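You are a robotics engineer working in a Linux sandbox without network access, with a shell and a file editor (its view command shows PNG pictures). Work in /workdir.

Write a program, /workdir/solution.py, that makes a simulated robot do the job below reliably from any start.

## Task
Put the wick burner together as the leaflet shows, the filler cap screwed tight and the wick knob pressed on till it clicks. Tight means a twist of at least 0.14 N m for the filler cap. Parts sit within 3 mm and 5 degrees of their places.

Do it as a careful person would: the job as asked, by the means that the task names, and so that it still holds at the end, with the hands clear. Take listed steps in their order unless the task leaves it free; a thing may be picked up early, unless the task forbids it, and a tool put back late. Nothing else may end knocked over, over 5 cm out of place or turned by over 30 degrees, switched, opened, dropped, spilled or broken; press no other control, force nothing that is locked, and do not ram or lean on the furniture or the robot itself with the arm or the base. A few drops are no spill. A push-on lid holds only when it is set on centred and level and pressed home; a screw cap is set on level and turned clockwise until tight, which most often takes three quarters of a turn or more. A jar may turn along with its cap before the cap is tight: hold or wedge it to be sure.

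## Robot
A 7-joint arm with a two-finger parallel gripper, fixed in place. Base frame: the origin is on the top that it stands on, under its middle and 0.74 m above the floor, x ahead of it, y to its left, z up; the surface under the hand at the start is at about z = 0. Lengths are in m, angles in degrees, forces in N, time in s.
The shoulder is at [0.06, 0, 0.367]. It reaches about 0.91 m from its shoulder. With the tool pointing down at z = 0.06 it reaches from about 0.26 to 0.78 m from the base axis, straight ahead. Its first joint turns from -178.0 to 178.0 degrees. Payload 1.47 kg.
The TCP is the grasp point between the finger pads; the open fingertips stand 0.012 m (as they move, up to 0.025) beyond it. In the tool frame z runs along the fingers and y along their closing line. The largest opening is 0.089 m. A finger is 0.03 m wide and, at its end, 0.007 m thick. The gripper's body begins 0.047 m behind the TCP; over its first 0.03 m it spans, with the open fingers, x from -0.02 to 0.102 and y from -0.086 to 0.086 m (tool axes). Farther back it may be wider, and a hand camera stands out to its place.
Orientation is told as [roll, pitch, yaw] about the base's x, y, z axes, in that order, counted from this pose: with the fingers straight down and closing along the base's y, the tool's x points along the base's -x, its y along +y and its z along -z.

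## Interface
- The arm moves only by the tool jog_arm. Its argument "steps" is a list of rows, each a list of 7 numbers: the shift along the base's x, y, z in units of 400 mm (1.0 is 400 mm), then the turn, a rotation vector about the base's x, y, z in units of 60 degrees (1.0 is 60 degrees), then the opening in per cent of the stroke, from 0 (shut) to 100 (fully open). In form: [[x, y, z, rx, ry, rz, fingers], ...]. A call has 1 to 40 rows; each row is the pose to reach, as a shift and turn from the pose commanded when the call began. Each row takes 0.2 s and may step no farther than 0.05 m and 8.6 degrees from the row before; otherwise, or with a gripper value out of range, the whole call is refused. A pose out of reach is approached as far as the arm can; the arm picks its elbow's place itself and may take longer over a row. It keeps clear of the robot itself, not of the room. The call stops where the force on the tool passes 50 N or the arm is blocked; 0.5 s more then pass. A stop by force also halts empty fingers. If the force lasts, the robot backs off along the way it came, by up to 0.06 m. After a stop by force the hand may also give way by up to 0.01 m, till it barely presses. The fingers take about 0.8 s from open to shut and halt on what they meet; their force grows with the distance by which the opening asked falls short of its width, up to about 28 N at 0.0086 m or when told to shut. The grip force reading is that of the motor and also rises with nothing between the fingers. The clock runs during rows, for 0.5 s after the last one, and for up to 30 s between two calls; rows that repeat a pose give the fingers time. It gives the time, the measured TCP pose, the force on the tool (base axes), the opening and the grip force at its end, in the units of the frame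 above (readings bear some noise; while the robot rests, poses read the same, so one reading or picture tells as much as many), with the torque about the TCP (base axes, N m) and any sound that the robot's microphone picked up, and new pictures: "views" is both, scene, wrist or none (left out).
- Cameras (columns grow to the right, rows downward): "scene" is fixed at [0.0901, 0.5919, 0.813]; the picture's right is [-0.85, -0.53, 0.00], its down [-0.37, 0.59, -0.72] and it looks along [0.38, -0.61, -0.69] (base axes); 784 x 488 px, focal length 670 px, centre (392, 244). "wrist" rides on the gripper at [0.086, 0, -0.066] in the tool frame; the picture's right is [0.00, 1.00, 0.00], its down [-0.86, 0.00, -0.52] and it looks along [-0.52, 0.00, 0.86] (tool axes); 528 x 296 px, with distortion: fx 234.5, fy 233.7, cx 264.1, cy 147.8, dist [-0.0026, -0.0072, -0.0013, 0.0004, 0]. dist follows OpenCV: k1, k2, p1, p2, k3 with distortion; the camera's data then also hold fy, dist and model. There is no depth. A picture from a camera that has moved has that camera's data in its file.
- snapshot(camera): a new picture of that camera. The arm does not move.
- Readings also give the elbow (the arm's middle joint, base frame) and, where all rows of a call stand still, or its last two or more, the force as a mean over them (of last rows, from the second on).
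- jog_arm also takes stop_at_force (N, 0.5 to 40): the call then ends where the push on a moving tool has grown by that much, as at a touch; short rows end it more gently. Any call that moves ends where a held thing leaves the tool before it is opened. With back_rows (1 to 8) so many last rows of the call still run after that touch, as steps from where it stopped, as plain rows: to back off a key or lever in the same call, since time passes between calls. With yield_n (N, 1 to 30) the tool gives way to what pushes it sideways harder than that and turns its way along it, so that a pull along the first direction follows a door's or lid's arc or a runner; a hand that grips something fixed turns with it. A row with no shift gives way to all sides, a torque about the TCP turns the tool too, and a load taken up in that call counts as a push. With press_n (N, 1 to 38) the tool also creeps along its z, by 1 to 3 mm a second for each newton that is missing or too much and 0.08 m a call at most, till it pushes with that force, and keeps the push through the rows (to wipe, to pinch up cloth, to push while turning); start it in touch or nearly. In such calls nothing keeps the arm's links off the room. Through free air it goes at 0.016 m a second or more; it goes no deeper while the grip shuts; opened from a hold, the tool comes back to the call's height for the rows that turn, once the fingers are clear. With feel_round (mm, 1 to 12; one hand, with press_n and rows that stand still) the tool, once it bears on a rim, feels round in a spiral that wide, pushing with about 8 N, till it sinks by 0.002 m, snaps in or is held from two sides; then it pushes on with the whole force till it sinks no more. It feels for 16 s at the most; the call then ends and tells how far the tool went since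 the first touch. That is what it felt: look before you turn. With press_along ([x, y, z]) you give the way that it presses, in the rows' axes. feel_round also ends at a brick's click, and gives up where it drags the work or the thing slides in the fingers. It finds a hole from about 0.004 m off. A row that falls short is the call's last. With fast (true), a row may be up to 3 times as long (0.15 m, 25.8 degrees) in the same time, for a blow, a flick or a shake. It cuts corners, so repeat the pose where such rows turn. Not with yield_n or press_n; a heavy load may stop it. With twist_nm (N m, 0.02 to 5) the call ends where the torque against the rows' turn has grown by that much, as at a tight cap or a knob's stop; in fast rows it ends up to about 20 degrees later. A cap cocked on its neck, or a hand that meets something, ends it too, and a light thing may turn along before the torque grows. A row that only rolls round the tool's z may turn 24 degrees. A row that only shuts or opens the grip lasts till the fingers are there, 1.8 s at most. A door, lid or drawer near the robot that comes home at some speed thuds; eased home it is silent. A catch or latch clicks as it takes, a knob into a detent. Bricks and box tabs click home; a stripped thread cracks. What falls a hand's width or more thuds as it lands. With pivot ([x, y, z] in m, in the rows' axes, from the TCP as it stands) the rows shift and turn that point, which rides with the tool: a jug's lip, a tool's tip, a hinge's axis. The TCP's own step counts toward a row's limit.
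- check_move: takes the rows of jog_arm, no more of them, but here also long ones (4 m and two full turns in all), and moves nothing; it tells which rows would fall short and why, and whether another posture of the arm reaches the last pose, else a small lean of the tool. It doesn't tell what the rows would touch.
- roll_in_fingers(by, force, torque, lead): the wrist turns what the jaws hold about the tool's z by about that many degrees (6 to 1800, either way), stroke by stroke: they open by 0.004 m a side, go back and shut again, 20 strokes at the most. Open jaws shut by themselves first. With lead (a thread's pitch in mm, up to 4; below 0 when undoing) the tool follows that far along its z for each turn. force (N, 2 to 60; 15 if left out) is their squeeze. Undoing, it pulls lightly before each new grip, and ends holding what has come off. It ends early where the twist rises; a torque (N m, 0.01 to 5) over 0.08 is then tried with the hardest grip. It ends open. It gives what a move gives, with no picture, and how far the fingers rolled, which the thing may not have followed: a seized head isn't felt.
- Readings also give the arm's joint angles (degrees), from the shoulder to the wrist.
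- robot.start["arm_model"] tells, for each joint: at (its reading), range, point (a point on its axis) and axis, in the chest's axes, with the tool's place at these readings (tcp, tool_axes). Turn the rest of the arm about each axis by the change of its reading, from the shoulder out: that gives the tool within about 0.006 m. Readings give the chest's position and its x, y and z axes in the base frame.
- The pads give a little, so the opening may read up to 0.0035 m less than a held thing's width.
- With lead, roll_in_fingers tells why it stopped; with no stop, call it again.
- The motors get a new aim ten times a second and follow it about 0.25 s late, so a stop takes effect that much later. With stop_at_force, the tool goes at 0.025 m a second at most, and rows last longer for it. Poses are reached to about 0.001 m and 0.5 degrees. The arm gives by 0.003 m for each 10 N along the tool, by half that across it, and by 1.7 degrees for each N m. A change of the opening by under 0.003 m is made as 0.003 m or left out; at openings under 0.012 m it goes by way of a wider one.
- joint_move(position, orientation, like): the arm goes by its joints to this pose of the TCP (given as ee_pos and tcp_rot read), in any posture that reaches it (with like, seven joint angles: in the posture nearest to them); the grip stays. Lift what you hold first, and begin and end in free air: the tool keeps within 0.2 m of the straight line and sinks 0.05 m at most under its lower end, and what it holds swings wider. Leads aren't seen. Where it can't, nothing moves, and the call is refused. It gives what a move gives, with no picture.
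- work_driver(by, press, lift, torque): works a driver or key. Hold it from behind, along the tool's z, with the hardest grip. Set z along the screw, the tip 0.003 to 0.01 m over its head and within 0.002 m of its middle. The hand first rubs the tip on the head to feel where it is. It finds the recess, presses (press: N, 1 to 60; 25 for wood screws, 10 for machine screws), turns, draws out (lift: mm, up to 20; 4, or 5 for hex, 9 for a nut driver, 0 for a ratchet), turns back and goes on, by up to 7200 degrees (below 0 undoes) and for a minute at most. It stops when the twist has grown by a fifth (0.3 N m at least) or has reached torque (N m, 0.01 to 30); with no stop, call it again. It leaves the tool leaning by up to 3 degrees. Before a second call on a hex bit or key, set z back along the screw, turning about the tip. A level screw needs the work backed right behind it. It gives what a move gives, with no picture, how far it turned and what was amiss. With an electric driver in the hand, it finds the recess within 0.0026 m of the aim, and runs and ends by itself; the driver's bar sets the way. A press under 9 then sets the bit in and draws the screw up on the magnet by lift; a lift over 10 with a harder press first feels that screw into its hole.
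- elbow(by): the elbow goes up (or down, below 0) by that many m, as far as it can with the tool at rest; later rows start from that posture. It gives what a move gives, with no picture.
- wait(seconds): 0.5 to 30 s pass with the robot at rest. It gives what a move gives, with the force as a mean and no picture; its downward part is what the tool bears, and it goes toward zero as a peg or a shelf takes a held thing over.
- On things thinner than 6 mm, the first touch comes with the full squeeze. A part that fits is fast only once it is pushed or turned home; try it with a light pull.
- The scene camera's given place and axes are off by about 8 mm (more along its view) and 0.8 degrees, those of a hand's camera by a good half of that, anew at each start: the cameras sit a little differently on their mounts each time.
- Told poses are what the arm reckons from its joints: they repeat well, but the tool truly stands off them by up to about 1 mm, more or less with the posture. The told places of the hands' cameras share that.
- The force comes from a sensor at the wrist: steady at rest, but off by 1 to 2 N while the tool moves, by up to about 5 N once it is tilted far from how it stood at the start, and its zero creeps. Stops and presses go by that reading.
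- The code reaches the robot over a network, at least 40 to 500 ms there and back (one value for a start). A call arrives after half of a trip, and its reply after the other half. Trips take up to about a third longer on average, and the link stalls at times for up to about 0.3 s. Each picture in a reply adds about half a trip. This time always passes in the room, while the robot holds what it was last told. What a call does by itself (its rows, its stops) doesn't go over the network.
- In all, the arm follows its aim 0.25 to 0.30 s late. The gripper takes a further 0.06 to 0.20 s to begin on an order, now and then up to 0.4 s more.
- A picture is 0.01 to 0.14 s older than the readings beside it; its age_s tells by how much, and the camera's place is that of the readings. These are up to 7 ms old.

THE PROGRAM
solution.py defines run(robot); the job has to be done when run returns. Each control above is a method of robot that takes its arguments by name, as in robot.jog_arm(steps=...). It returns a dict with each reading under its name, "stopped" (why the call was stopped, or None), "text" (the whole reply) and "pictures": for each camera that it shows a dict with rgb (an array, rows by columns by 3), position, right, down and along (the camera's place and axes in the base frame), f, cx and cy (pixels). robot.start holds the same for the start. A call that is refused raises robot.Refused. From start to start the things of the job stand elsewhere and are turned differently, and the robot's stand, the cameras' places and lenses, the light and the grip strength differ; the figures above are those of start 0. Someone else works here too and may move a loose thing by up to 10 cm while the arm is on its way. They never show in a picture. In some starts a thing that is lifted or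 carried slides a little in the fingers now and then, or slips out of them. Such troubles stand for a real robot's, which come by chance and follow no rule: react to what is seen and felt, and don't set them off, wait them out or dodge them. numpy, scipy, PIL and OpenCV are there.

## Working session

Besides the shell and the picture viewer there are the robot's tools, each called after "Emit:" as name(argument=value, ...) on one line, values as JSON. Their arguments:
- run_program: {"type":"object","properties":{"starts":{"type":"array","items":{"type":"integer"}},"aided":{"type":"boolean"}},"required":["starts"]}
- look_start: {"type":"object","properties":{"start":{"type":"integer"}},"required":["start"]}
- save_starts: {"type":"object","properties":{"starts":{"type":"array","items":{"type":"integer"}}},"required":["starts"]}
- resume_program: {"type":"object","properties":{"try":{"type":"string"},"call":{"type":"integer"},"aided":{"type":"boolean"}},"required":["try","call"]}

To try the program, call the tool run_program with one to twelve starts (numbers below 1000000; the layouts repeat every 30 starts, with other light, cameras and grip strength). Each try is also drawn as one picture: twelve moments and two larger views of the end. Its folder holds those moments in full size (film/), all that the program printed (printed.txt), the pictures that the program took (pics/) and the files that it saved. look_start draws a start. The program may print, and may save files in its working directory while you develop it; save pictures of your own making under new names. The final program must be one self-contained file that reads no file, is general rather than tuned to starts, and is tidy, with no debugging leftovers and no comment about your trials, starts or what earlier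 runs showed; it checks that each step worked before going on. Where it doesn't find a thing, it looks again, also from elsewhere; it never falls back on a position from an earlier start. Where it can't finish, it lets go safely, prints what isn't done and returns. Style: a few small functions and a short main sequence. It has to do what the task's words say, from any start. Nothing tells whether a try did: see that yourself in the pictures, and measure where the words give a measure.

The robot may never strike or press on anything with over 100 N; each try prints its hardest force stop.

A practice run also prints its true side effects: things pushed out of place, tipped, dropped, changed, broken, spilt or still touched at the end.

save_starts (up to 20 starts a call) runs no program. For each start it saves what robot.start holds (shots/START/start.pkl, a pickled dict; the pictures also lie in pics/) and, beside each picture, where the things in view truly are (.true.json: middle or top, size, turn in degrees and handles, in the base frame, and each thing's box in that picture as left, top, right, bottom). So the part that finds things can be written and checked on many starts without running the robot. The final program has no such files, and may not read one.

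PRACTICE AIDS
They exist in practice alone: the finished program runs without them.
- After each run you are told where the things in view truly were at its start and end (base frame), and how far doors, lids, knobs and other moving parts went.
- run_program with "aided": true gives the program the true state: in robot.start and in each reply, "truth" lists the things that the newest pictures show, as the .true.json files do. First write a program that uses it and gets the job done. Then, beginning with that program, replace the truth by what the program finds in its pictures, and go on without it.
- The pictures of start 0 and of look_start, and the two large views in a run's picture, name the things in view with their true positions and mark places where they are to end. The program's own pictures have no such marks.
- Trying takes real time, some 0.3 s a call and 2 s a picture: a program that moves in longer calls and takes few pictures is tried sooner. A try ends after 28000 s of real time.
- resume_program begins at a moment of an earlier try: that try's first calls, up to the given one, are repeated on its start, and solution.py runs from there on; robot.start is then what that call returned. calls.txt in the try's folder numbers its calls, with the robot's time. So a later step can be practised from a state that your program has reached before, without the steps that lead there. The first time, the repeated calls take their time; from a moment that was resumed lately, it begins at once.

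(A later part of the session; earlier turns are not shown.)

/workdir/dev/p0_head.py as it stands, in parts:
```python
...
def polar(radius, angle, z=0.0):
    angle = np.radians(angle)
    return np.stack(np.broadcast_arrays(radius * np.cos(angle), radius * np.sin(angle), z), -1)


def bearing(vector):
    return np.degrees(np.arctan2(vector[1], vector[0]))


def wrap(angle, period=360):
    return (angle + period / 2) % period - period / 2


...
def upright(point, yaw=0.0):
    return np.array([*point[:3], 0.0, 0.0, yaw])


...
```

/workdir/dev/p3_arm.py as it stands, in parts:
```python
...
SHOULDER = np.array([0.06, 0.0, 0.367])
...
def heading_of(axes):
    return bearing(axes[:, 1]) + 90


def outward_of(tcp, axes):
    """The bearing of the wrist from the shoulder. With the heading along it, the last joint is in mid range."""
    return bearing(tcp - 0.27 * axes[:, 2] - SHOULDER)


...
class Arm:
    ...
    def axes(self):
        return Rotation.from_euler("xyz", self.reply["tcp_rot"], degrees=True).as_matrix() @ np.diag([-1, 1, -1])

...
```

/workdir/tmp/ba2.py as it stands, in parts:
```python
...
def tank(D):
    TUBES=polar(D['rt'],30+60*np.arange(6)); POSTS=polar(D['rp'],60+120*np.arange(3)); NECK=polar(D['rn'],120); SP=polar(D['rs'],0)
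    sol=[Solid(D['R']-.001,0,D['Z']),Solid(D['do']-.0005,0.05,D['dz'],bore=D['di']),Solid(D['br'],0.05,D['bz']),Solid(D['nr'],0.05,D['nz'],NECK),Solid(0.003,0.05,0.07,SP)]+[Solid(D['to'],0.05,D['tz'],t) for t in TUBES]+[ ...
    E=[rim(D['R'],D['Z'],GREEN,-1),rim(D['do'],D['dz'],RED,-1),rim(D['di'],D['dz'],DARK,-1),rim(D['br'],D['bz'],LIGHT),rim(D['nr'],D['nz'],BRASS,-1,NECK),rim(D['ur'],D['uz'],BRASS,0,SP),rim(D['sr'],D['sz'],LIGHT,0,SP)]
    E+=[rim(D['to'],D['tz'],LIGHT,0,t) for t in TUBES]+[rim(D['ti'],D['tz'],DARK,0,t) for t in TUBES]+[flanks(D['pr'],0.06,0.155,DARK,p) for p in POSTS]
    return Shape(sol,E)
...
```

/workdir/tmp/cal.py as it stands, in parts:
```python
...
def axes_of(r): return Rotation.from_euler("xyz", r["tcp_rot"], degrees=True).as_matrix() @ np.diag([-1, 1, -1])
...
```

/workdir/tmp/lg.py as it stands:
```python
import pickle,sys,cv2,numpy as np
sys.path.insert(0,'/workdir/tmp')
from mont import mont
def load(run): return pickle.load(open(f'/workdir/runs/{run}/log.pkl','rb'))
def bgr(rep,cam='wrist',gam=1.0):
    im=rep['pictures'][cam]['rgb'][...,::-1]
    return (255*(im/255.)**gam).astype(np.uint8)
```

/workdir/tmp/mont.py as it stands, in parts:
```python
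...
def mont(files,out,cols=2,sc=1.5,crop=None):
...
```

```bash
cd /workdir; python - <<'E'
__name__='x'
exec(open('/workdir/tmp/cal.py').read())
def bend(tcp,axes):
    w=tcp-0.27*axes[:,2]-SHOULDER
    d=np.linalg.norm(w)-0.05
    inner=np.degrees(np.arccos(np.clip((d*d+0.351**2-0.298**2)/(2*d*0.351),-1,1)))
    el=np.degrees(np.arctan2(w[2],np.hypot(w[0],w[1])))-inner
    return el,np.degrees(np.arccos(polar(np.cos(np.radians(el)),bearing(w),np.sin(np.radians(el)))@axes[:,2]))
for run in ('016_start0','017_start0','015_start0','010_start0','009_start0'):
    for t,r in load(run)[:None if run[2]!='9' else 12]:
        if t=='start' or (run[2]=='7' and r['call']>3) or 'done' in t and run[2]=='5': continue
        ax=axes_of(r); tcp=np.array(r['ee_pos'])
        print(run[:3],t.ljust(22),tcp,'lean %3.0f'%np.degrees(np.arcsin(ax[2,0])),'rel %4.0f'%wrap(heading_of(ax)-outward_of(tcp,ax)),r['joint angles'],np.round(bend(tcp,ax)))
E
```

```text
016 pan support look       [ 0.8643 -0.173   0.1124] lean  32 rel   -4 [-11.0, 73.9, -1.9, 48.3, -1.3, 25.7, 5.8] [-15.  43.]
016 pan support held       [ 0.504  -0.0453  0.2846] lean  32 rel   -5 [-7.4, -16.1, 0.9, 155.5, -9.2, 8.4, 11.5] [-29.  29.]
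016 pan support held       [ 0.5045 -0.0465  0.2168] lean  32 rel   -4 [-44.2, -3.7, 33.1, 157.1, -25.9, -7.0, 25.2] [-41.  16.]
016 pan support held       [ 0.5032 -0.0461  0.1942] lean  32 rel   -5 [-121.3, -4.1, 113.1, 158.3, -12.9, -12.6, 15.6] [-46.  12.]
016 pan support done       [ 0.5033 -0.0461  0.3024] lean  32 rel   -5 [-64.5, -36.2, 62.1, 149.0, 64.2, 28.7, -41.4] [-26.  32.]
017                        [ 0.5033 -0.0461  0.194 ] lean  32 rel   -5 [-121.3, -4.1, 113.1, 158.3, -12.9, -12.6, 15.6] [-46.  12.]
017                        [ 0.5046 -0.0463  0.1928] lean  33 rel   -5 [-127.8, -4.7, 118.7, 158.1, -16.1, -13.6, 18.3] [-46.  11.]
015 narrow sleeve look     [0.6473 0.0846 0.1549] lean  -0 rel    2 [1.0, 35.7, 8.6, 96.9, -7.2, 48.1, 2.9] [-24.  66.]
015 narrow sleeve held     [ 0.5005 -0.11    0.2495] lean  -0 rel    3 [-13.1, 2.8, -1.0, 127.2, 0.5, 50.3, -3.4] [-25.  65.]
015 narrow sleeve held     [ 0.5011 -0.109   0.182 ] lean  -0 rel    3 [-12.9, 10.1, -1.0, 130.9, 0.2, 39.1, -3.5] [-34.  56.]
015 narrow sleeve held     [ 0.5019 -0.1102  0.1336] lean  -0 rel    3 [-13.1, 17.0, -1.0, 131.4, 1.0, 32.1, -3.9] [-41.  50.]
015 wide sleeve look       [ 0.6803 -0.1353  0.1651] lean  -0 rel    2 [-11.8, 42.3, -0.7, 83.2, 0.6, 54.7, -2.6] [-17.  74.]
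015 wide sleeve held       [ 0.4787 -0.1454  0.2599] lean   0 rel  -12 [-13.0, -0.4, -6.1, 129.2, -0.3, 50.9, 12.6] [-24.  66.]
015 wide sleeve held       [ 0.4792 -0.1447  0.1918] lean   0 rel  -12 [-13.0, 6.8, -6.1, 133.5, 1.3, 39.3, 11.5] [-34.  56.]
015 wide sleeve held       [ 0.4794 -0.1444  0.1434] lean   0 rel  -13 [-12.8, 13.5, -5.9, 134.7, 1.9, 31.5, 11.3] [-41.  49.]
015 flame spreader look    [0.7326 0.088  0.1201] lean  -0 rel    2 [2.9, 56.5, 7.4, 66.3, -7.2, 57.8, 1.2] [-11.  79.]
015 flame spreader held    [ 0.5017 -0.1095  0.2491] lean   0 rel   -2 [-11.9, 2.8, -1.9, 127.2, -0.2, 49.9, 1.9] [-25.  65.]
015 flame spreader held    [ 0.5015 -0.1096  0.1821] lean   1 rel   -2 [-11.9, 9.8, -2.0, 131.4, 0.2, 38.2, 1.7] [-35.  55.]
015 flame spreader held    [ 0.5016 -0.1098  0.1632] lean  -0 rel   -2 [-11.9, 12.6, -2.0, 131.3, 0.4, 36.1, 2.0] [-37.  53.]
015 wind shield look       [ 0.268  -0.0529  0.1862] lean  -0 rel    4 [-13.2, -42.1, -1.1, 176.9, -1.4, 45.6, -2.8] [-36.  55.]
015 wind shield held       [ 0.5065 -0.0524  0.2517] lean   0 rel    2 [-8.6, 1.4, 1.8, 128.5, 0.3, 49.7, -1.8] [-25.  65.]
015 wind shield held       [ 0.5066 -0.0511  0.1823] lean   0 rel    2 [-8.5, 9.0, 1.8, 132.4, 0.3, 38.1, -2.2] [-35.  55.]
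015 wind shield held       [ 0.5065 -0.0512  0.1577] lean   0 rel    1 [-8.0, 12.3, 1.5, 133.1, -0.5, 34.3, -0.9] [-38.  51.]
015 pan support look       [ 0.8007 -0.2965  0.1103] lean  24 rel  -21 [-16.9, 73.0, -7.6, 45.8, -2.9, 39.2, 24.4] [-7. 61.]
015 pan support held       [ 0.4571 -0.1669  0.2836] lean  24 rel  -14 [-12.9, -17.5, -9.7, 151.0, -18.1, 23.5, 25.4] [-26.  41.]
015 pan support held       [ 0.4572 -0.1673  0.2132] lean  24 rel  -14 [-17.5, -6.0, -7.9, 154.2, -26.4, 8.8, 32.7] [-39.  29.]
015 pan support held       [ 0.4552 -0.1707  0.1954] lean  24 rel  -13 [-18.7, -2.5, -8.1, 154.9, -25.4, 4.3, 32.8] [-42.  25.]
010 tank                   [ 0.4784 -0.1605  0.2188] lean  -5 rel  -90 [-19.6, 4.6, -3.3, 131.0, 7.4, 44.4, 85.8] [-30.  60.]
010 tank                   [ 0.4656 -0.0717  0.2213] lean  35 rel  -57 [-28.3, -10.5, 22.5, 153.7, -65.8, 21.3, 103.2] [-42.  39.]
010 tank                   [ 0.5424 -0.1223  0.223 ] lean  -0 rel    0 [-1.4, 13.0, -13.3, 119.3, 3.9, 48.2, -3.0] [-26.  64.]
010 tank                   [ 0.4683 -0.1272  0.2249] lean  30 rel   59 [22.9, -9.7, -45.3, 149.7, 43.1, 22.7, -87.4] [-38.  42.]
010 tank                   [ 0.499  -0.0814  0.2261] lean   5 rel  110 [19.6, 5.4, -32.5, 129.0, 10.4, 48.4, -116.0] [-29.  63.]
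010 filler cap look        [0.8185 0.0204 0.1106] lean  16 rel   -2 [-0.3, 64.5, 3.4, 58.2, -5.1, 41.2, 4.1] [-11.  62.]
010 filler cap held        [ 0.4176 -0.1398  0.1748] lean  16 rel   29 [-8.9, -5.6, -12.4, 157.6, 21.1, 14.4, -43.9] [-43.  34.]
010 filler cap held        [ 0.4171 -0.1394  0.1068] lean  16 rel   29 [-9.3, 11.0, -4.5, 151.5, 66.0, 5.7, -81.4] [-56.  22.]
010 filler cap seated      [ 0.4169 -0.1402  0.0892] lean  16 rel   30 [-13.2, 15.5, 0.1, 148.2, 80.5, 4.5, -95.6] [-59.  19.]
010 filler cap done        [ 0.4167 -0.1402  0.1996] lean  16 rel   30 [-11.0, -10.9, -12.1, 157.5, 14.8, 19.1, -39.0] [-39.  38.]
010 wick knob look         [0.2067 0.034  0.1118] lean  16 rel -141 [50.1, -29.1, -38.2, 181.1, -46.9, 43.2, 167.6] [-56.  47.]
010 wick knob held         [ 0.5123 -0.0235  0.1818] lean  16 rel   -4 [91.0, -53.3, -92.5, 138.4, -80.1, 52.6, 56.6] [-40.  34.]
010 wick knob held         [ 0.5116 -0.0242  0.1137] lean  16 rel   -4 [98.4, -56.2, -105.8, 137.3, -92.6, 47.3, 63.9] [-51.  23.]
010 wick knob seated       [ 0.512  -0.0245  0.1012] lean  16 rel   -4 [99.7, -57.3, -108.1, 136.6, -94.9, 46.7, 64.3] [-53.  21.]
010 wick knob done         [ 0.5117 -0.0244  0.2112] lean  16 rel   -4 [87.4, -51.9, -86.9, 138.4, -74.9, 53.9, 53.5] [-36.  38.]
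009 tank                   [ 0.4784 -0.1602  0.2188] lean  -5 rel  -90 [-20.6, 4.6, -2.2, 130.9, 7.0, 44.6, 86.2] [-30.  60.]
009 tank                   [ 0.466  -0.0717  0.2205] lean  35 rel  -58 [-25.8, -10.0, 20.1, 153.4, -65.5, 22.1, 103.3] [-42.  39.]
009 tank                   [ 0.5418 -0.1227  0.2237] lean   0 rel    0 [-0.4, 12.9, -14.4, 119.4, 4.3, 48.2, -3.6] [-26.  64.]
009 tank                   [ 0.4682 -0.1274  0.2243] lean  30 rel   59 [25.6, -10.1, -47.9, 149.9, 43.2, 22.1, -87.6] [-39.  42.]
009 tank                   [ 0.4998 -0.0815  0.2267] lean   5 rel  110 [20.9, 5.5, -33.7, 129.0, 10.5, 48.3, -116.2] [-28.  63.]
009 wick 1 look            [0.367  0.1048 0.129 ] lean   0 rel    1 [20.5, -1.7, -1.7, 158.9, 0.2, 22.7, -1.3] [-50.  40.]
009 wick 1 held            [ 0.49   -0.0782  0.2047] lean  -0 rel   -9 [4.8, 4.7, -15.2, 133.6, 1.9, 42.1, 7.8] [-32.  58.]
009 wick 1 held            [ 0.4895 -0.0786  0.1369] lean   0 rel   -9 [3.9, 14.0, -13.7, 135.8, 5.8, 30.6, 4.6] [-42.  48.]
009 wick 1 done            [ 0.4893 -0.0784  0.2145] lean  -0 rel   -9 [4.0, 3.3, -14.6, 133.3, 1.6, 43.6, 7.8] [-31.  59.]
009 wick 2 look            [0.3314 0.1006 0.1298] lean  -0 rel   -0 [19.2, -7.7, 1.3, 165.5, -0.2, 22.2, 0.3] [-50.  40.]
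009 wick 2 held            [ 0.4684 -0.1042  0.2047] lean   0 rel    1 [3.8, 1.8, -18.3, 137.2, 1.4, 40.9, -2.3] [-33.  57.]
```

```bash
cd /workdir
python - <<'E'
import pickle,glob,json,numpy as np,sys
__name__='x'
exec(open('/workdir/tmp/cal.py').read())
for i in (0,1,2,3,6,12,13,22,27):
    f=glob.glob(f'shots/{i}/pics/*.true.json'); T={}
    for g in f:
        for t in json.load(open(g))['things']: T[t['name']]=t
    print(i,T.get('leaflet'))
L=load('015_start0'); print([t for t in L[0][1]['truth'] if t['name']=='leaflet'])
L=load('008_start0'); 
mont([bgr(r,gam=.8) for t,r in L if t in('near','far','first')]+[bgr(L[0][1],'scene')[0:296,256:784]],'tmp/a.png',3,1.2)
E
```

```text
0 None
1 None
2 None
3 None
6 None
12 {'name': 'leaflet', 'centre': [0.252, -0.406, 0.133], 'size': [0.42, 0.193, 0.265], 'yaw': 137.0, 'tilt': 0, 'foot_top_z': [0.0, 0.265], 'box': [465, 27, 763, 330]}
13 {'name': 'leaflet', 'centre': [0.394, -0.066, 0.133], 'size': [0.42, 0.193, 0.265], 'yaw': 178.0, 'tilt': 0, 'foot_top_z': [0.0, 0.265], 'box': [428, 31, 708, 289]}
22 {'name': 'leaflet', 'centre': [0.544, -0.054, 0.133], 'size': [0.42, 0.193, 0.265], 'yaw': -138.0, 'tilt': 0, 'foot_top_z': [0.0, 0.265], 'box': [249, 72, 426, 232]}
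27 {'name': 'leaflet', 'centre': [0.462, -0.242, 0.133], 'size': [0.42, 0.193, 0.265], 'yaw': -178.0, 'tilt': 0, 'foot_top_z': [0.0, 0.265], 'box': [231, 45, 411, 244]}
[]
```

View /workdir/tmp/a.png

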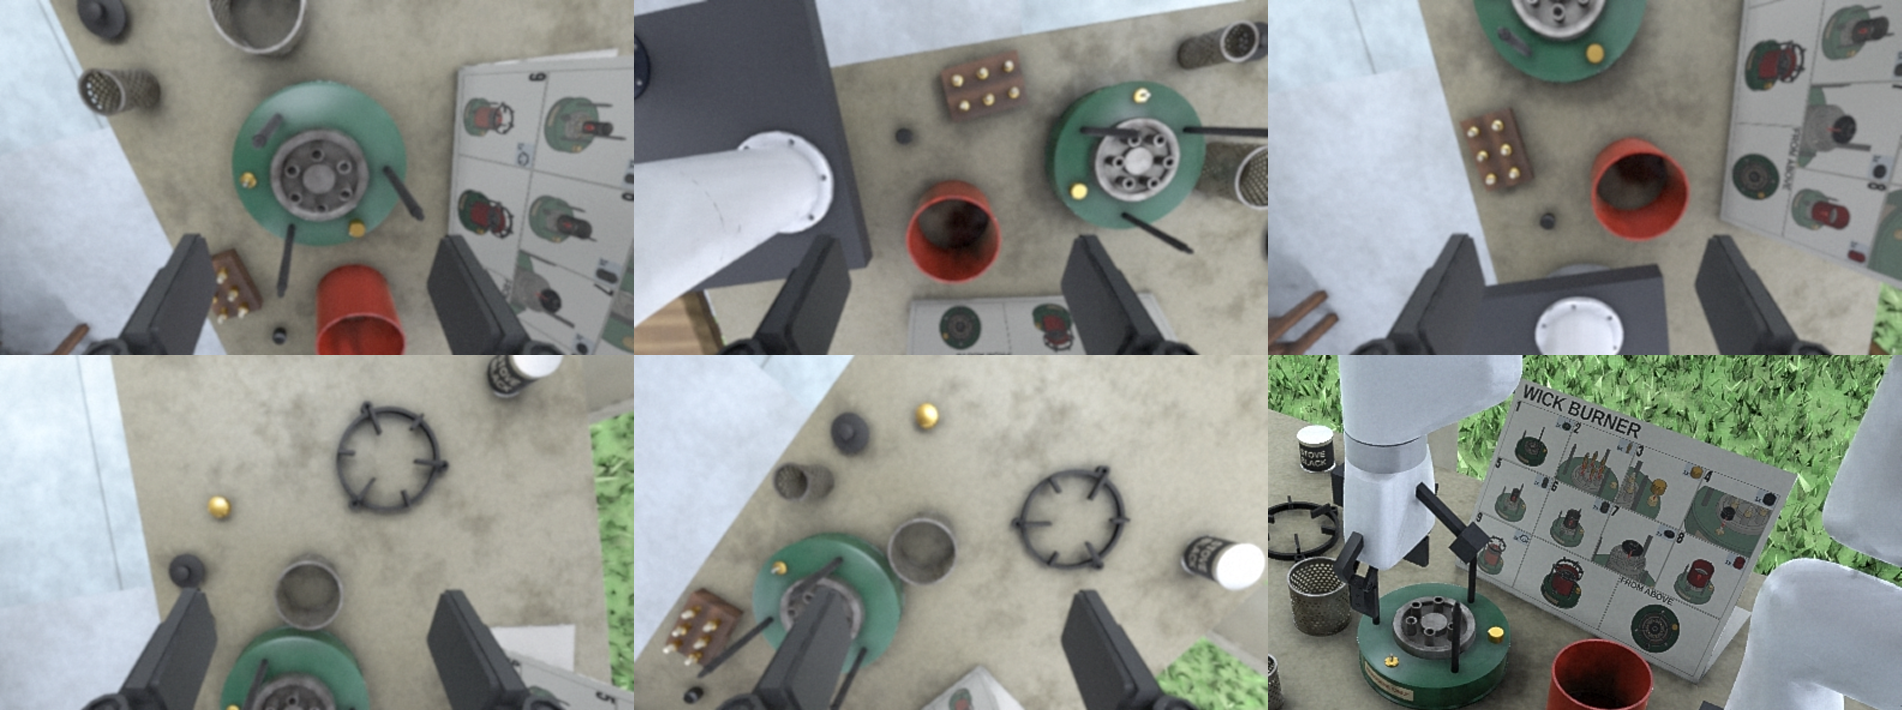

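```bash
cd /workdir && cat build.sh && wc -l dev/* && cat dev/p0_head.py dev/p1_shapes.py dev/p1b_parts.py
```

```text
#!/bin/sh
cd /workdir; cat dev/p0_head.py dev/p1_shapes.py dev/p1b_parts.py dev/p2_vision.py dev/p3_arm.py dev/p4_job.py dev/devlog.py dev/$1.py > solution.py; python -m pyflakes solution.py 2>/dev/null; python -c "exec(open('/workdir/solution.py').read())"
   42 dev/base.py
   38 dev/devlog.py
   17 dev/e1.py
   26 dev/e2.py
   40 dev/e3.py
   27 dev/e4.py
   25 dev/e5.py
   18 dev/e6.py
   15 dev/e7.py
   22 dev/e8.py
   10 dev/e9.py
   54 dev/p0_head.py
   55 dev/p1_shapes.py
   53 dev/p1b_parts.py
  141 dev/p2_vision.py
  146 dev/p3_arm.py
  188 dev/p4_job.py
  917 total
"""Assembles the wick burner in the leaflet's order: wicks, filler cap, knob, sleeves, spreader, shield, pan support.

Lengths are in m and angles in degrees. A pose is [x, y, z, rotation vector] in the base frame, with the
origin at the middle of a part's foot. The hand is aimed by its heading (the way its camera sticks out) and
its lean about the closing line (above 0 the camera rises).
"""
from collections import namedtuple

import cv2
import numpy as np
from scipy.optimize import least_squares
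from scipy.spatial.transform import Rotation

UP = np.array([0.0, 0.0, 1.0])


class Trouble(Exception):
    """A step did not work."""


def turn(vector):
    return Rotation.from_rotvec(vector, degrees=True).as_matrix()


def angles(matrix):
    return Rotation.from_matrix(matrix).as_rotvec(degrees=True)


def polar(radius, angle, z=0.0):
    angle = np.radians(angle)
    return np.stack(np.broadcast_arrays(radius * np.cos(angle), radius * np.sin(angle), z), -1)


def bearing(vector):
    return np.degrees(np.arctan2(vector[1], vector[0]))


def wrap(angle, period=360):
    return (angle + period / 2) % period - period / 2


def apart(a, b):
    """Level distance."""
    return np.linalg.norm(np.asarray(a)[..., :2] - np.asarray(b)[..., :2], axis=-1)


def upright(point, yaw=0.0):
    return np.array([*point[:3], 0.0, 0.0, yaw])


def placed(points, pose):
    return np.asarray(points) @ turn(pose[3:]).T + pose[:3]


# ---------------------------------------------------------------- the parts' shapes

Solid = namedtuple("Solid", "r z0 z1 at bore", defaults=(np.zeros(3), 0.0))
Shape = namedtuple("Shape", "solids edges")
LIGHT = np.ones(3) / 3
DARK = -LIGHT
BRASS = np.array([0.5, 0.3, -0.8])
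RED = np.array([1.0, -1.0, 0.0])
GREEN = -RED


def rim(r, z, tone, half=0, at=np.zeros(3)):
    """A level circle with more of tone inside it; half keeps the part that faces the eye (1) or faces away (-1)."""
    outward = polar(1, np.linspace(0, 360, int(16 + 800 * r), endpoint=False))
    points = at + r * outward + z * UP

    def edge(eye):
        keep = half * ((eye - points) * outward).sum(1) >= 0
        return points[keep], np.cross(UP, outward[keep]), outward[keep], np.tile(tone, (keep.sum(), 1))
    return edge


def line(start, end, outward, tone):
    count = int(3 + 150 * np.linalg.norm(end - start))
    along = (end - start) / np.linalg.norm(end - start)
    return np.linspace(start, end, count), *(np.tile(v, (count, 1)) for v in (along, outward, tone))


def side(start, end, tone):
    """A level, straight edge with more of tone to its left."""
    outward = np.cross(end - start, UP)
    return lambda eye: line(start, end, outward / np.linalg.norm(outward), tone)


def flanks(r, z0, z1, tone, at=np.zeros(3)):
    """The two lines that bound an upright cylinder as the eye sees it."""
    def edge(eye):
        spread = np.degrees(np.arccos(min(1.0, r / apart(eye, at))))
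        sides = polar(1, bearing(eye - at) + np.array([-spread, spread]))
        lines = [line(at + r * side + z0 * UP, at + r * side + z1 * UP, side, tone) for side in sides]
        return [np.concatenate(part)[:None if spread else 0] for part in zip(*lines)]
    return edge


def blade(angle, r0, r1, z0, z1, thickness):
    """The two long edges of a dark, upright plate that runs along a radius."""
    def edge(eye):
        lines = []
        for side in polar(1, angle + np.array([-90, 90])):
            z = z0 if eye @ side > thickness / 2 else z1
            lines.append(line(*(polar(np.array([r0, r1]), angle, z) + side * thickness / 2), side, DARK))
        return [np.concatenate(part) for part in zip(*lines)]
    return edge


def sleeve(r, bore, height):
    return Shape([Solid(r, 0, height, bore=bore)],
                 [rim(r, height, LIGHT), rim(bore, height, DARK), flanks(r, 0.01, height - 0.005, DARK)])


TUBES, POSTS = polar(0.033, np.arange(30, 360, 60)), polar(0.082, np.arange(60, 360, 120))
NECK, SPINDLE = polar(0.086, 120), polar(0.086, 0)
TANK = Shape(
    [Solid(0.1046, 0, 0.0492), Solid(0.056, 0, 0.0655, bore=0.0464), Solid(0.0182, 0, 0.068),
     Solid(0.0097, 0, 0.0643, NECK), Solid(0.003, 0, 0.07, SPINDLE),
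     *(Solid(0.008, 0, 0.08, at) for at in TUBES), *(Solid(0.005, 0, 0.172, at) for at in POSTS)],
    [rim(0.1056, 0.0492, GREEN, -1), rim(0.0564, 0.0655, RED, -1), rim(0.0464, 0.0655, DARK, -1),
     rim(0.0182, 0.068, LIGHT), rim(0.0097, 0.0643, BRASS, -1, NECK), rim(0.0091, 0.0562, BRASS, 0, SPINDLE),
     *(rim(r, 0.08, tone, 0, at) for at in TUBES for r, tone in ((0.008, LIGHT), (0.005, DARK))),
     *(flanks(0.0049, 0.06, 0.155, DARK, at) for at in POSTS)])

HOLES = np.array([(x, y, 0.004) for y in (-0.018, 0.018) for x in (-0.036, 0, 0.036)])
CORNERS = np.array([(0.056, 0.038, 0.022), (-0.056, 0.038, 0.022), (-0.056, -0.038, 0.022), (0.056, -0.038, 0.022)])
HOLDER = Shape([Solid(0.026, 0, 0.021, at) for at in HOLES],
               [side(CORNERS[k - 1], CORNERS[k], RED) for k in range(4)])

WICK = Shape([Solid(0.0068, 0.018, 0.0316), Solid(0.0039, 0.03, 0.042)],
             [rim(0.0068, 0.0316, BRASS, -1), flanks(0.0068, 0.02, 0.0306, BRASS), rim(0.0068, 0.018, BRASS, 1),
              rim(0.0039, 0.0415, LIGHT, -1), flanks(0.0039, 0.034, 0.041, LIGHT)])
CAP = Shape([Solid(0.0146, 0, 0.017)],
            [rim(0.0146, 0.017, BRASS, -1), rim(0.0146, 0.001, BRASS, 1), flanks(0.0146, 0.002, 0.015, BRASS)])
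KNOB = Shape([Solid(0.0128, 0, 0.02)],
             [rim(0.0128, 0.016, DARK, -1), rim(0.0128, 0.005, DARK, 1), flanks(0.0128, 0.006, 0.015, DARK)])
SPREADER = Shape([Solid(0.0271, 0.0052, 0.0088), Solid(0.0105, 0.01, 0.024)],
                 [rim(0.0271, 0.0088, DARK, -1), rim(0.0271, 0.0052, DARK, 1)])
SHIELD = Shape([Solid(0.0619, 0, 0.098, bore=0.0586)],
               [rim(0.0619, 0.098, RED, -1), flanks(0.0613, 0.005, 0.093, RED), rim(0.0619, 0, RED, 1)])
SUPPORT = Shape(
    [Solid(0.0762, 0, 0.0112, bore=0.0698), *(Solid(0.0086, 0, 0.012, at) for at in POSTS)],
    [rim(0.0762, 0.0112, DARK, -1), rim(0.0762, 0, DARK, 1), rim(0.0698, 0.0112, LIGHT, 1), rim(0.0698, 0, LIGHT, -1),
     *(blade(a, 0.041 if a % 120 else 0.054, 0.066, 0.0147, 0.0253, 0.0055) for a in range(0, 360, 60)),
     *(rim(0.0086, 0.012, DARK, -1, at) for at in POSTS)])

# A part is gripped with the fingertips at height tip, across its middle or at its wall, which has that radius.
# It meets its seat with its foot at height entry and goes on down to the seat's.
Part = namedtuple("Part", "shape tip width wall seat entry step", defaults=[10])
PARTS = {
    **{f"wick {k + 1}": Part(WICK, 0.020, 0.014, 0, at + 0.06 * UP, 0.08) for k, at in enumerate(TUBES)},
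    "filler cap": Part(CAP, 0.003, 0.030, 0, NECK + 0.059 * UP, 0.0643),
    "wick knob": Part(KNOB, 0.004, 0.026, 0, SPINDLE + 0.059 * UP, 0.07),
    "narrow sleeve": Part(sleeve(0.0241, 0.0208, 0.072), 0.052, 0.048, 0, 0.058 * UP, 0.094),
    "wide sleeve": Part(sleeve(0.0446, 0.0413, 0.0776), 0.061, 0.006, 0.0416, 0.058 * UP, 0.094),
    "flame spreader": Part(SPREADER, 0.015, 0.021, 0, 0.123 * UP, 0.13),
    "wind shield": Part(SHIELD, 0.081, 0.005, 0.0593, 0.052 * UP, 0.0655),
    "pan support": Part(SUPPORT, 0.004, 0.026, 0.065, 0.16 * UP, 0.172, 120),
}
```

```bash
cd /workdir && cat dev/p2_vision.py dev/p3_arm.py
```

```text
# ---------------------------------------------------------------- seeing

class Shot:
    """A picture with its camera. mount is the camera's true offset: shift and turn in its own axes."""

    def __init__(self, picture, mount=np.zeros(6), hidden=()):
        self.data, self.mount = picture, mount
        self.rgb = cv2.GaussianBlur(picture["rgb"].astype(np.float32), (0, 0), 0.6)
        self.free = np.zeros(self.rgb.shape[:2], np.uint8)
        self.free[3:-3, 3:-3] = 1
        for corners in hidden:
            self.mask(corners)

    def mask(self, corners):
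        hull = cv2.convexHull(np.int32(self.project(corners).round()))
        cv2.fillConvexPoly(self.free, hull, 0)
        cv2.polylines(self.free, [hull], True, 0, 5)

    def hide(self, shape, pose):
        """Masks what a thing covers."""
        for s in shape.solids:
            for sector in np.arange(0, 360, 15)[:, None] + [0, 15]:
                self.mask(placed(s.at + np.vstack([polar(r, sector, z) for r in (s.bore, s.r) for z in (s.z0, s.z1)]), pose))

    def camera(self, mount=None):
        mount = self.mount if mount is None else mount
        axes = np.array([self.data[k] for k in ("right", "down", "along")]).T
        return self.data["position"] + axes @ mount[:3], axes @ turn(mount[3:])

    def project(self, points, mount=None):
        eye, axes = self.camera(mount)
        seen = (points - eye) @ axes
        x, y = np.moveaxis(np.clip(seen[..., :2] / np.maximum(seen[..., 2:], 1e-3), -1.6, 1.6), -1, 0)
        k1, k2, p1, p2, k3 = self.data.get("dist", np.zeros(5))
        r2 = x * x + y * y
        gain = 1 + r2 * (k1 + r2 * (k2 + r2 * k3))
        column = self.data["f"] * (x * gain + 2 * p1 * x * y + p2 * (r2 + 2 * x * x))
        row = self.data.get("fy", self.data["f"]) * (y * gain + p1 * (r2 + 2 * y * y) + 2 * p2 * x * y)
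        return np.stack([column + self.data["cx"], row + self.data["cy"]], -1)

    def colour(self, pixels):
        return cv2.remap(self.rgb, pixels.astype(np.float32), None, cv2.INTER_LINEAR, borderMode=cv2.BORDER_REPLICATE)

    def shows(self, pixels):
        return cv2.remap(self.free, pixels.astype(np.float32), None, cv2.INTER_NEAREST) > 0

    def contrast(self, pixels, normals, tones, width):
        """How much more of its tone the inner side of each edge has, from -1 to 1."""
        step = np.log((self.colour(pixels - width * normals) + 8) / (self.colour(pixels + width * normals) + 8))
        return np.tanh((step * tones).sum(-1) / 0.15)


def inside(points, solids, margin=0.0):
    """Which points lie in any of the solids."""
    hit = np.zeros(points.shape[:-1], bool)
    for s in solids:
        radius = apart(points, s.at)
        hit |= (radius < s.r + margin) & (radius > s.bore - margin if s.bore else True) \
            & (points[..., 2] > s.z0 - margin) & (points[..., 2] < s.z1 + margin)
    return hit


def outline(shape, pose, shot):
    """The edges that a shot shows of a shape: points in the shape's frame, outward normals in the picture, tones."""
    eye = (shot.camera()[0] - pose[:3]) @ turn(pose[3:])
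    points, along, outward, tones = (np.concatenate(part) for part in zip(*(edge(eye) for edge in shape.edges)))
    rays = (eye - points) / np.linalg.norm(eye - points, axis=1, keepdims=True)
    sight = points[:, None] + rays[:, None] * (0.001 * 1.09 ** np.arange(56))[:, None]
    pixels, ahead, beside = (shot.project(placed(points + 1e-4 * d, pose)) for d in (0, along, outward))
    normals = (ahead - pixels)[:, ::-1] * [1, -1]
    normals *= np.sign(((beside - pixels) * normals).sum(1, keepdims=True))
    normals /= np.linalg.norm(normals, axis=1, keepdims=True) + 1e-12
    clear = ~inside(sight, shape.solids, -3e-4).any(1)
    return points[clear], normals[clear], tones[clear]


def match(shape, pose, shots, shifts=np.zeros((1, 3))):
    """How well the shape's edges show, up to 1, at each shift from the pose. Unseen edges count for little."""
    total, weight = 0.0, 1e-9
    for shot in shots:
        points, normals, tones = outline(shape, pose, shot)
        if len(points):
            pixels = shot.project(placed(points, pose) + shifts[:, None])
            shown = shot.shows(pixels)
            total = total + (shot.contrast(pixels, normals, tones, 1.2) * shown).mean(1)
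            weight = weight + shown.mean(1)
    return total / np.maximum(weight, 0.5) + np.zeros(len(shifts))


def search(shape, shots, middle, span, step, yaws=(0,)):
    """The upright poses at which the shape shows best within span of middle: (match, pose), best first."""
    def grid(count, pitch):
        ticks = (np.arange(count) - (count - 1) / 2) * pitch
        return np.array([(x, y, 0) for x in ticks for y in ticks])

    count = int(np.ceil(min(2 * span, 0.06) / step))
    shifts, found = grid(count, step), []
    for tile in grid(int(np.ceil(2 * span / (count * step))), count * step):
        for yaw in yaws:
            pose = upright(middle[:3] + tile, yaw)
            scores = match(shape, pose, shots, shifts)
            found.append((scores.max(), upright(pose[:3] + shifts[scores.argmax()], yaw)))
    return sorted(found, key=lambda entry: -entry[0])


def trace(shape, pose, shot, reach):
    """Pairs points of the shape's outline with the nearest fitting edge pixels within reach."""
    points, normals, tones = outline(shape, pose, shot)
    offsets = np.arange(-reach, reach + 0.1, 0.25)
    across = normals[:, None]
    pixels = shot.project(placed(points, pose))[:, None] + offsets[:, None] * across
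    if not len(points):
        return points, normals, normals
    slope = np.linalg.norm(shot.colour(pixels - 0.6 * across) - shot.colour(pixels + 0.6 * across), axis=-1)
    peak = (slope[:, 1:-1] >= slope[:, :-2]) & (slope[:, 1:-1] > slope[:, 2:])
    fitting = shot.contrast(pixels, across, tones[:, None], 1.0) > 0.25
    merit = (slope * fitting * shot.shows(pixels) / (1 + (offsets / reach) ** 2))[:, 1:-1] * peak
    each, best = np.arange(len(points)), merit.argmax(1) + 1
    before, top, after = (slope[each, best + k] for k in (-1, 0, 1))
    nudge = 0.125 * (after - before) / np.maximum(2 * top - before - after, 1e-6)
    good = merit.max(1) > 3
    return points[good], normals[good], (pixels[each, best] + nudge[:, None] * normals)[good]


def refine(shape, pose, shots, freedom, reaches=(4, 2.5, 1.5, 1.5)):
    """Fits the pose to the pictures. Each row of freedom is a way in which it may differ, at its likely size."""
    def changed(x):
        change = x @ freedom
        return np.r_[pose[:3] + change[:3], angles(turn(change[3:]) @ turn(pose[3:]))]

    def misfit(x):
        return np.concatenate([((shot.project(placed(points, changed(x))) - pixels) * normals).sum(1)
                               for shot, (points, normals, pixels) in zip(shots, pairs)] + [0.5 * x])

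    x = np.zeros(len(freedom))
    for reach in reaches:
        pairs = [trace(shape, changed(x), shot, reach) for shot in shots]
        x = least_squares(misfit, x, loss="soft_l1", f_scale=0.2 * reach, xtol=1e-4).x
    return changed(x)


# ---------------------------------------------------------------- the arm

STROKE = 0.089
HIGH = 0.30
SHOULDER = np.array([0.06, 0.0, 0.367])
LENS, GAZE = np.array([0.086, 0.0, -0.066]), np.array([-0.515, 0.0, 0.857])
# Boxes (low corner, high corner) in the tool frame round the camera, its bracket, the palm, its plug and the wrist.
BODY = [([0.066, -0.018, -0.092], [0.107, 0.018, -0.044]), ([0.030, -0.010, -0.135], [0.080, 0.010, -0.070]),
        ([-0.030, -0.058, -0.170], [0.030, 0.058, -0.062]), ([-0.062, -0.020, -0.170], [0.042, 0.020, -0.080]),
        ([-0.055, -0.055, -0.330], [0.055, 0.055, -0.170])]


def attitude(heading, lean=0.0):
    """The tool's axes, as columns."""
    return turn(heading * UP) @ np.diag([1.0, -1.0, -1.0]) @ turn([0, lean, 0])


def heading_of(axes):
    return bearing(axes[:, 1]) + 90


def outward_of(tcp, axes):
    """The bearing of the wrist from the shoulder. With the heading along it, the last joint is in mid range."""
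    return bearing(tcp - 0.27 * axes[:, 2] - SHOULDER)


def fingertip(gap):
    """How far the fingers reach beyond the TCP."""
    return np.sqrt(0.055 ** 2 - (gap / 2 - 0.009) ** 2) - 0.030


def finger_boxes(gap):
    """Boxes round both fingers and their links."""
    tip, y = fingertip(gap), gap / 2
    one = [([-0.015, y, tip - 0.018], [0.015, y + 0.007, tip]),
           ([-0.016, y, tip - 0.038], [0.016, y + 0.013, tip - 0.018]),
           ([-0.017, y, tip - 0.052], [0.017, y + 0.028, tip - 0.038]),
           ([-0.020, y, -0.085], [0.020, y + 0.040, tip - 0.052])]
    return [np.array(box) * [1, way, 1] for box in one for way in (1, -1)]


def box_points(box, pitch):
    """Points on a box's faces."""
    ticks = [np.linspace(a, b, 2 + int(abs(b - a) / pitch)) for a, b in zip(*box)]
    points = np.stack(np.meshgrid(*ticks), -1).reshape(-1, 3)
    return points[(points[:, None] == box).any((1, 2))]


class Arm:
    def __init__(self, robot):
        self.robot, self.reply, self.opening = robot, robot.start, STROKE
        self.mount = np.zeros(6)

    @property
    def tcp(self):
        return np.array(self.reply["ee_pos"])

    @property
    def axes(self):
        return Rotation.from_euler("xyz", self.reply["tcp_rot"], degrees=True).as_matrix() @ np.diag([-1, 1, -1])

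    @property
    def gap(self):
        return self.reply["finger_gap"]

    def path(self, stops, pace, sweep=8.0):
        """Poses on straight lines through the stops, turning the way round that the last joint allows."""
        tcp, axes, poses = self.tcp, self.axes, []
        outward, joint = outward_of(tcp, axes), self.reply["joint angles"][6]
        heading = outward - joint + wrap(heading_of(axes) - outward + joint)
        for end, end_axes in stops:
            outward = outward_of(end, end_axes)
            spin = outward + wrap(heading_of(end_axes) - outward) - heading
            spin = wrap(spin) if abs(wrap(spin)) < 5 else spin
            tilt = angles((turn(spin * UP) @ axes).T @ end_axes)
            count = int(max(np.linalg.norm(end - tcp) / pace, (abs(spin) + np.linalg.norm(tilt)) / sweep)) + 1
            poses += [(tcp + s * (end - tcp), turn(s * spin * UP) @ axes @ turn(s * tilt))
                      for s in np.arange(1, count + 1) / count]
            tcp, axes, heading = end, end_axes, heading + spin
        return poses

    def rows(self, poses):
        opening = float(np.clip(100 * self.opening / STROKE, 0, 100))
        return [[*((tcp - self.tcp) / 0.4).tolist(), *(angles(axes @ self.axes.T) / 60).tolist(), opening]
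                for tcp, axes in poses]

    def reaches(self, stops):
        return "every row is in reach" in self.robot.check_move(steps=self.rows(self.path(stops, 0.2, 45)))["text"]

    def follow(self, stops, pace=0.035, rest=0, **options):
        """Moves through the stops. Tells whether it got there without being stopped."""
        poses = self.path(stops, pace)
        poses += poses[-1:] * rest
        while poses:
            count = 40 if pace < 0.01 else 18
            self.reply = self.robot.jog_arm(steps=self.rows(poses[:count]), **options)
            if self.reply["stopped"] or "out of reach" in self.reply["text"]:
                return False
            poses = poses[count:]
        return True

    def move(self, tcp, axes=None, **options):
        return self.follow([(tcp, self.axes if axes is None else axes)], **options)

    def stay(self, rows, **options):
        self.reply = self.robot.jog_arm(steps=self.rows([(self.tcp, self.axes)] * rows), **options)

    def route(self, tcp, axes):
        """Stops that lead to a pose over the top of everything."""
        def raised(point, axes):
            return point + max(HIGH - point[2], 0) * (UP - axes[:, 2] * [1, 1, 0]), axes
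        return [raised(self.tcp, self.axes), raised(tcp, axes), (tcp, axes)]

    def travel(self, tcp, axes):
        return self.follow(self.route(tcp, axes), rest=1)

    def home(self, outward):
        """Rises and takes up an easy posture, with the elbow on top."""
        rise, _ = self.route(self.tcp, self.axes)[0]
        self.move(rise + max(0.36 - rise[2], 0) * UP)
        tcp, axes = SHOULDER * [1, 1, 0] + polar(0.42, outward, 0.36), attitude(outward)
        orientation = Rotation.from_matrix(axes @ np.diag([-1, 1, -1])).as_euler("xyz", degrees=True)
        try:
            self.reply = self.robot.joint_move(position=tcp.tolist(), orientation=orientation.tolist(),
                                               like=[float(outward), 0, 0, 115, 0, 65, 0])
        except self.robot.Refused as error:
            print("   home refused", error) #DBG
            self.move(tcp, axes)

    def set_opening(self, opening):
        self.opening = opening
        self.stay(3)

    def shot(self):
        """A picture from the hand camera, with the fingers masked."""
        picture = self.robot.snapshot(camera="wrist")["pictures"]["wrist"]
        fingers = [self.tcp + box_points(box, 1) @ self.axes.T for box in finger_boxes(self.gap)]
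        return Shot(picture, self.mount, fingers)

    def view(self, point, heading, lean, distance):
        """Looks at a point from a distance."""
        axes = attitude(heading, lean)
        self.travel(point - axes @ (LENS + distance * GAZE), axes)
        return self.shot()
```

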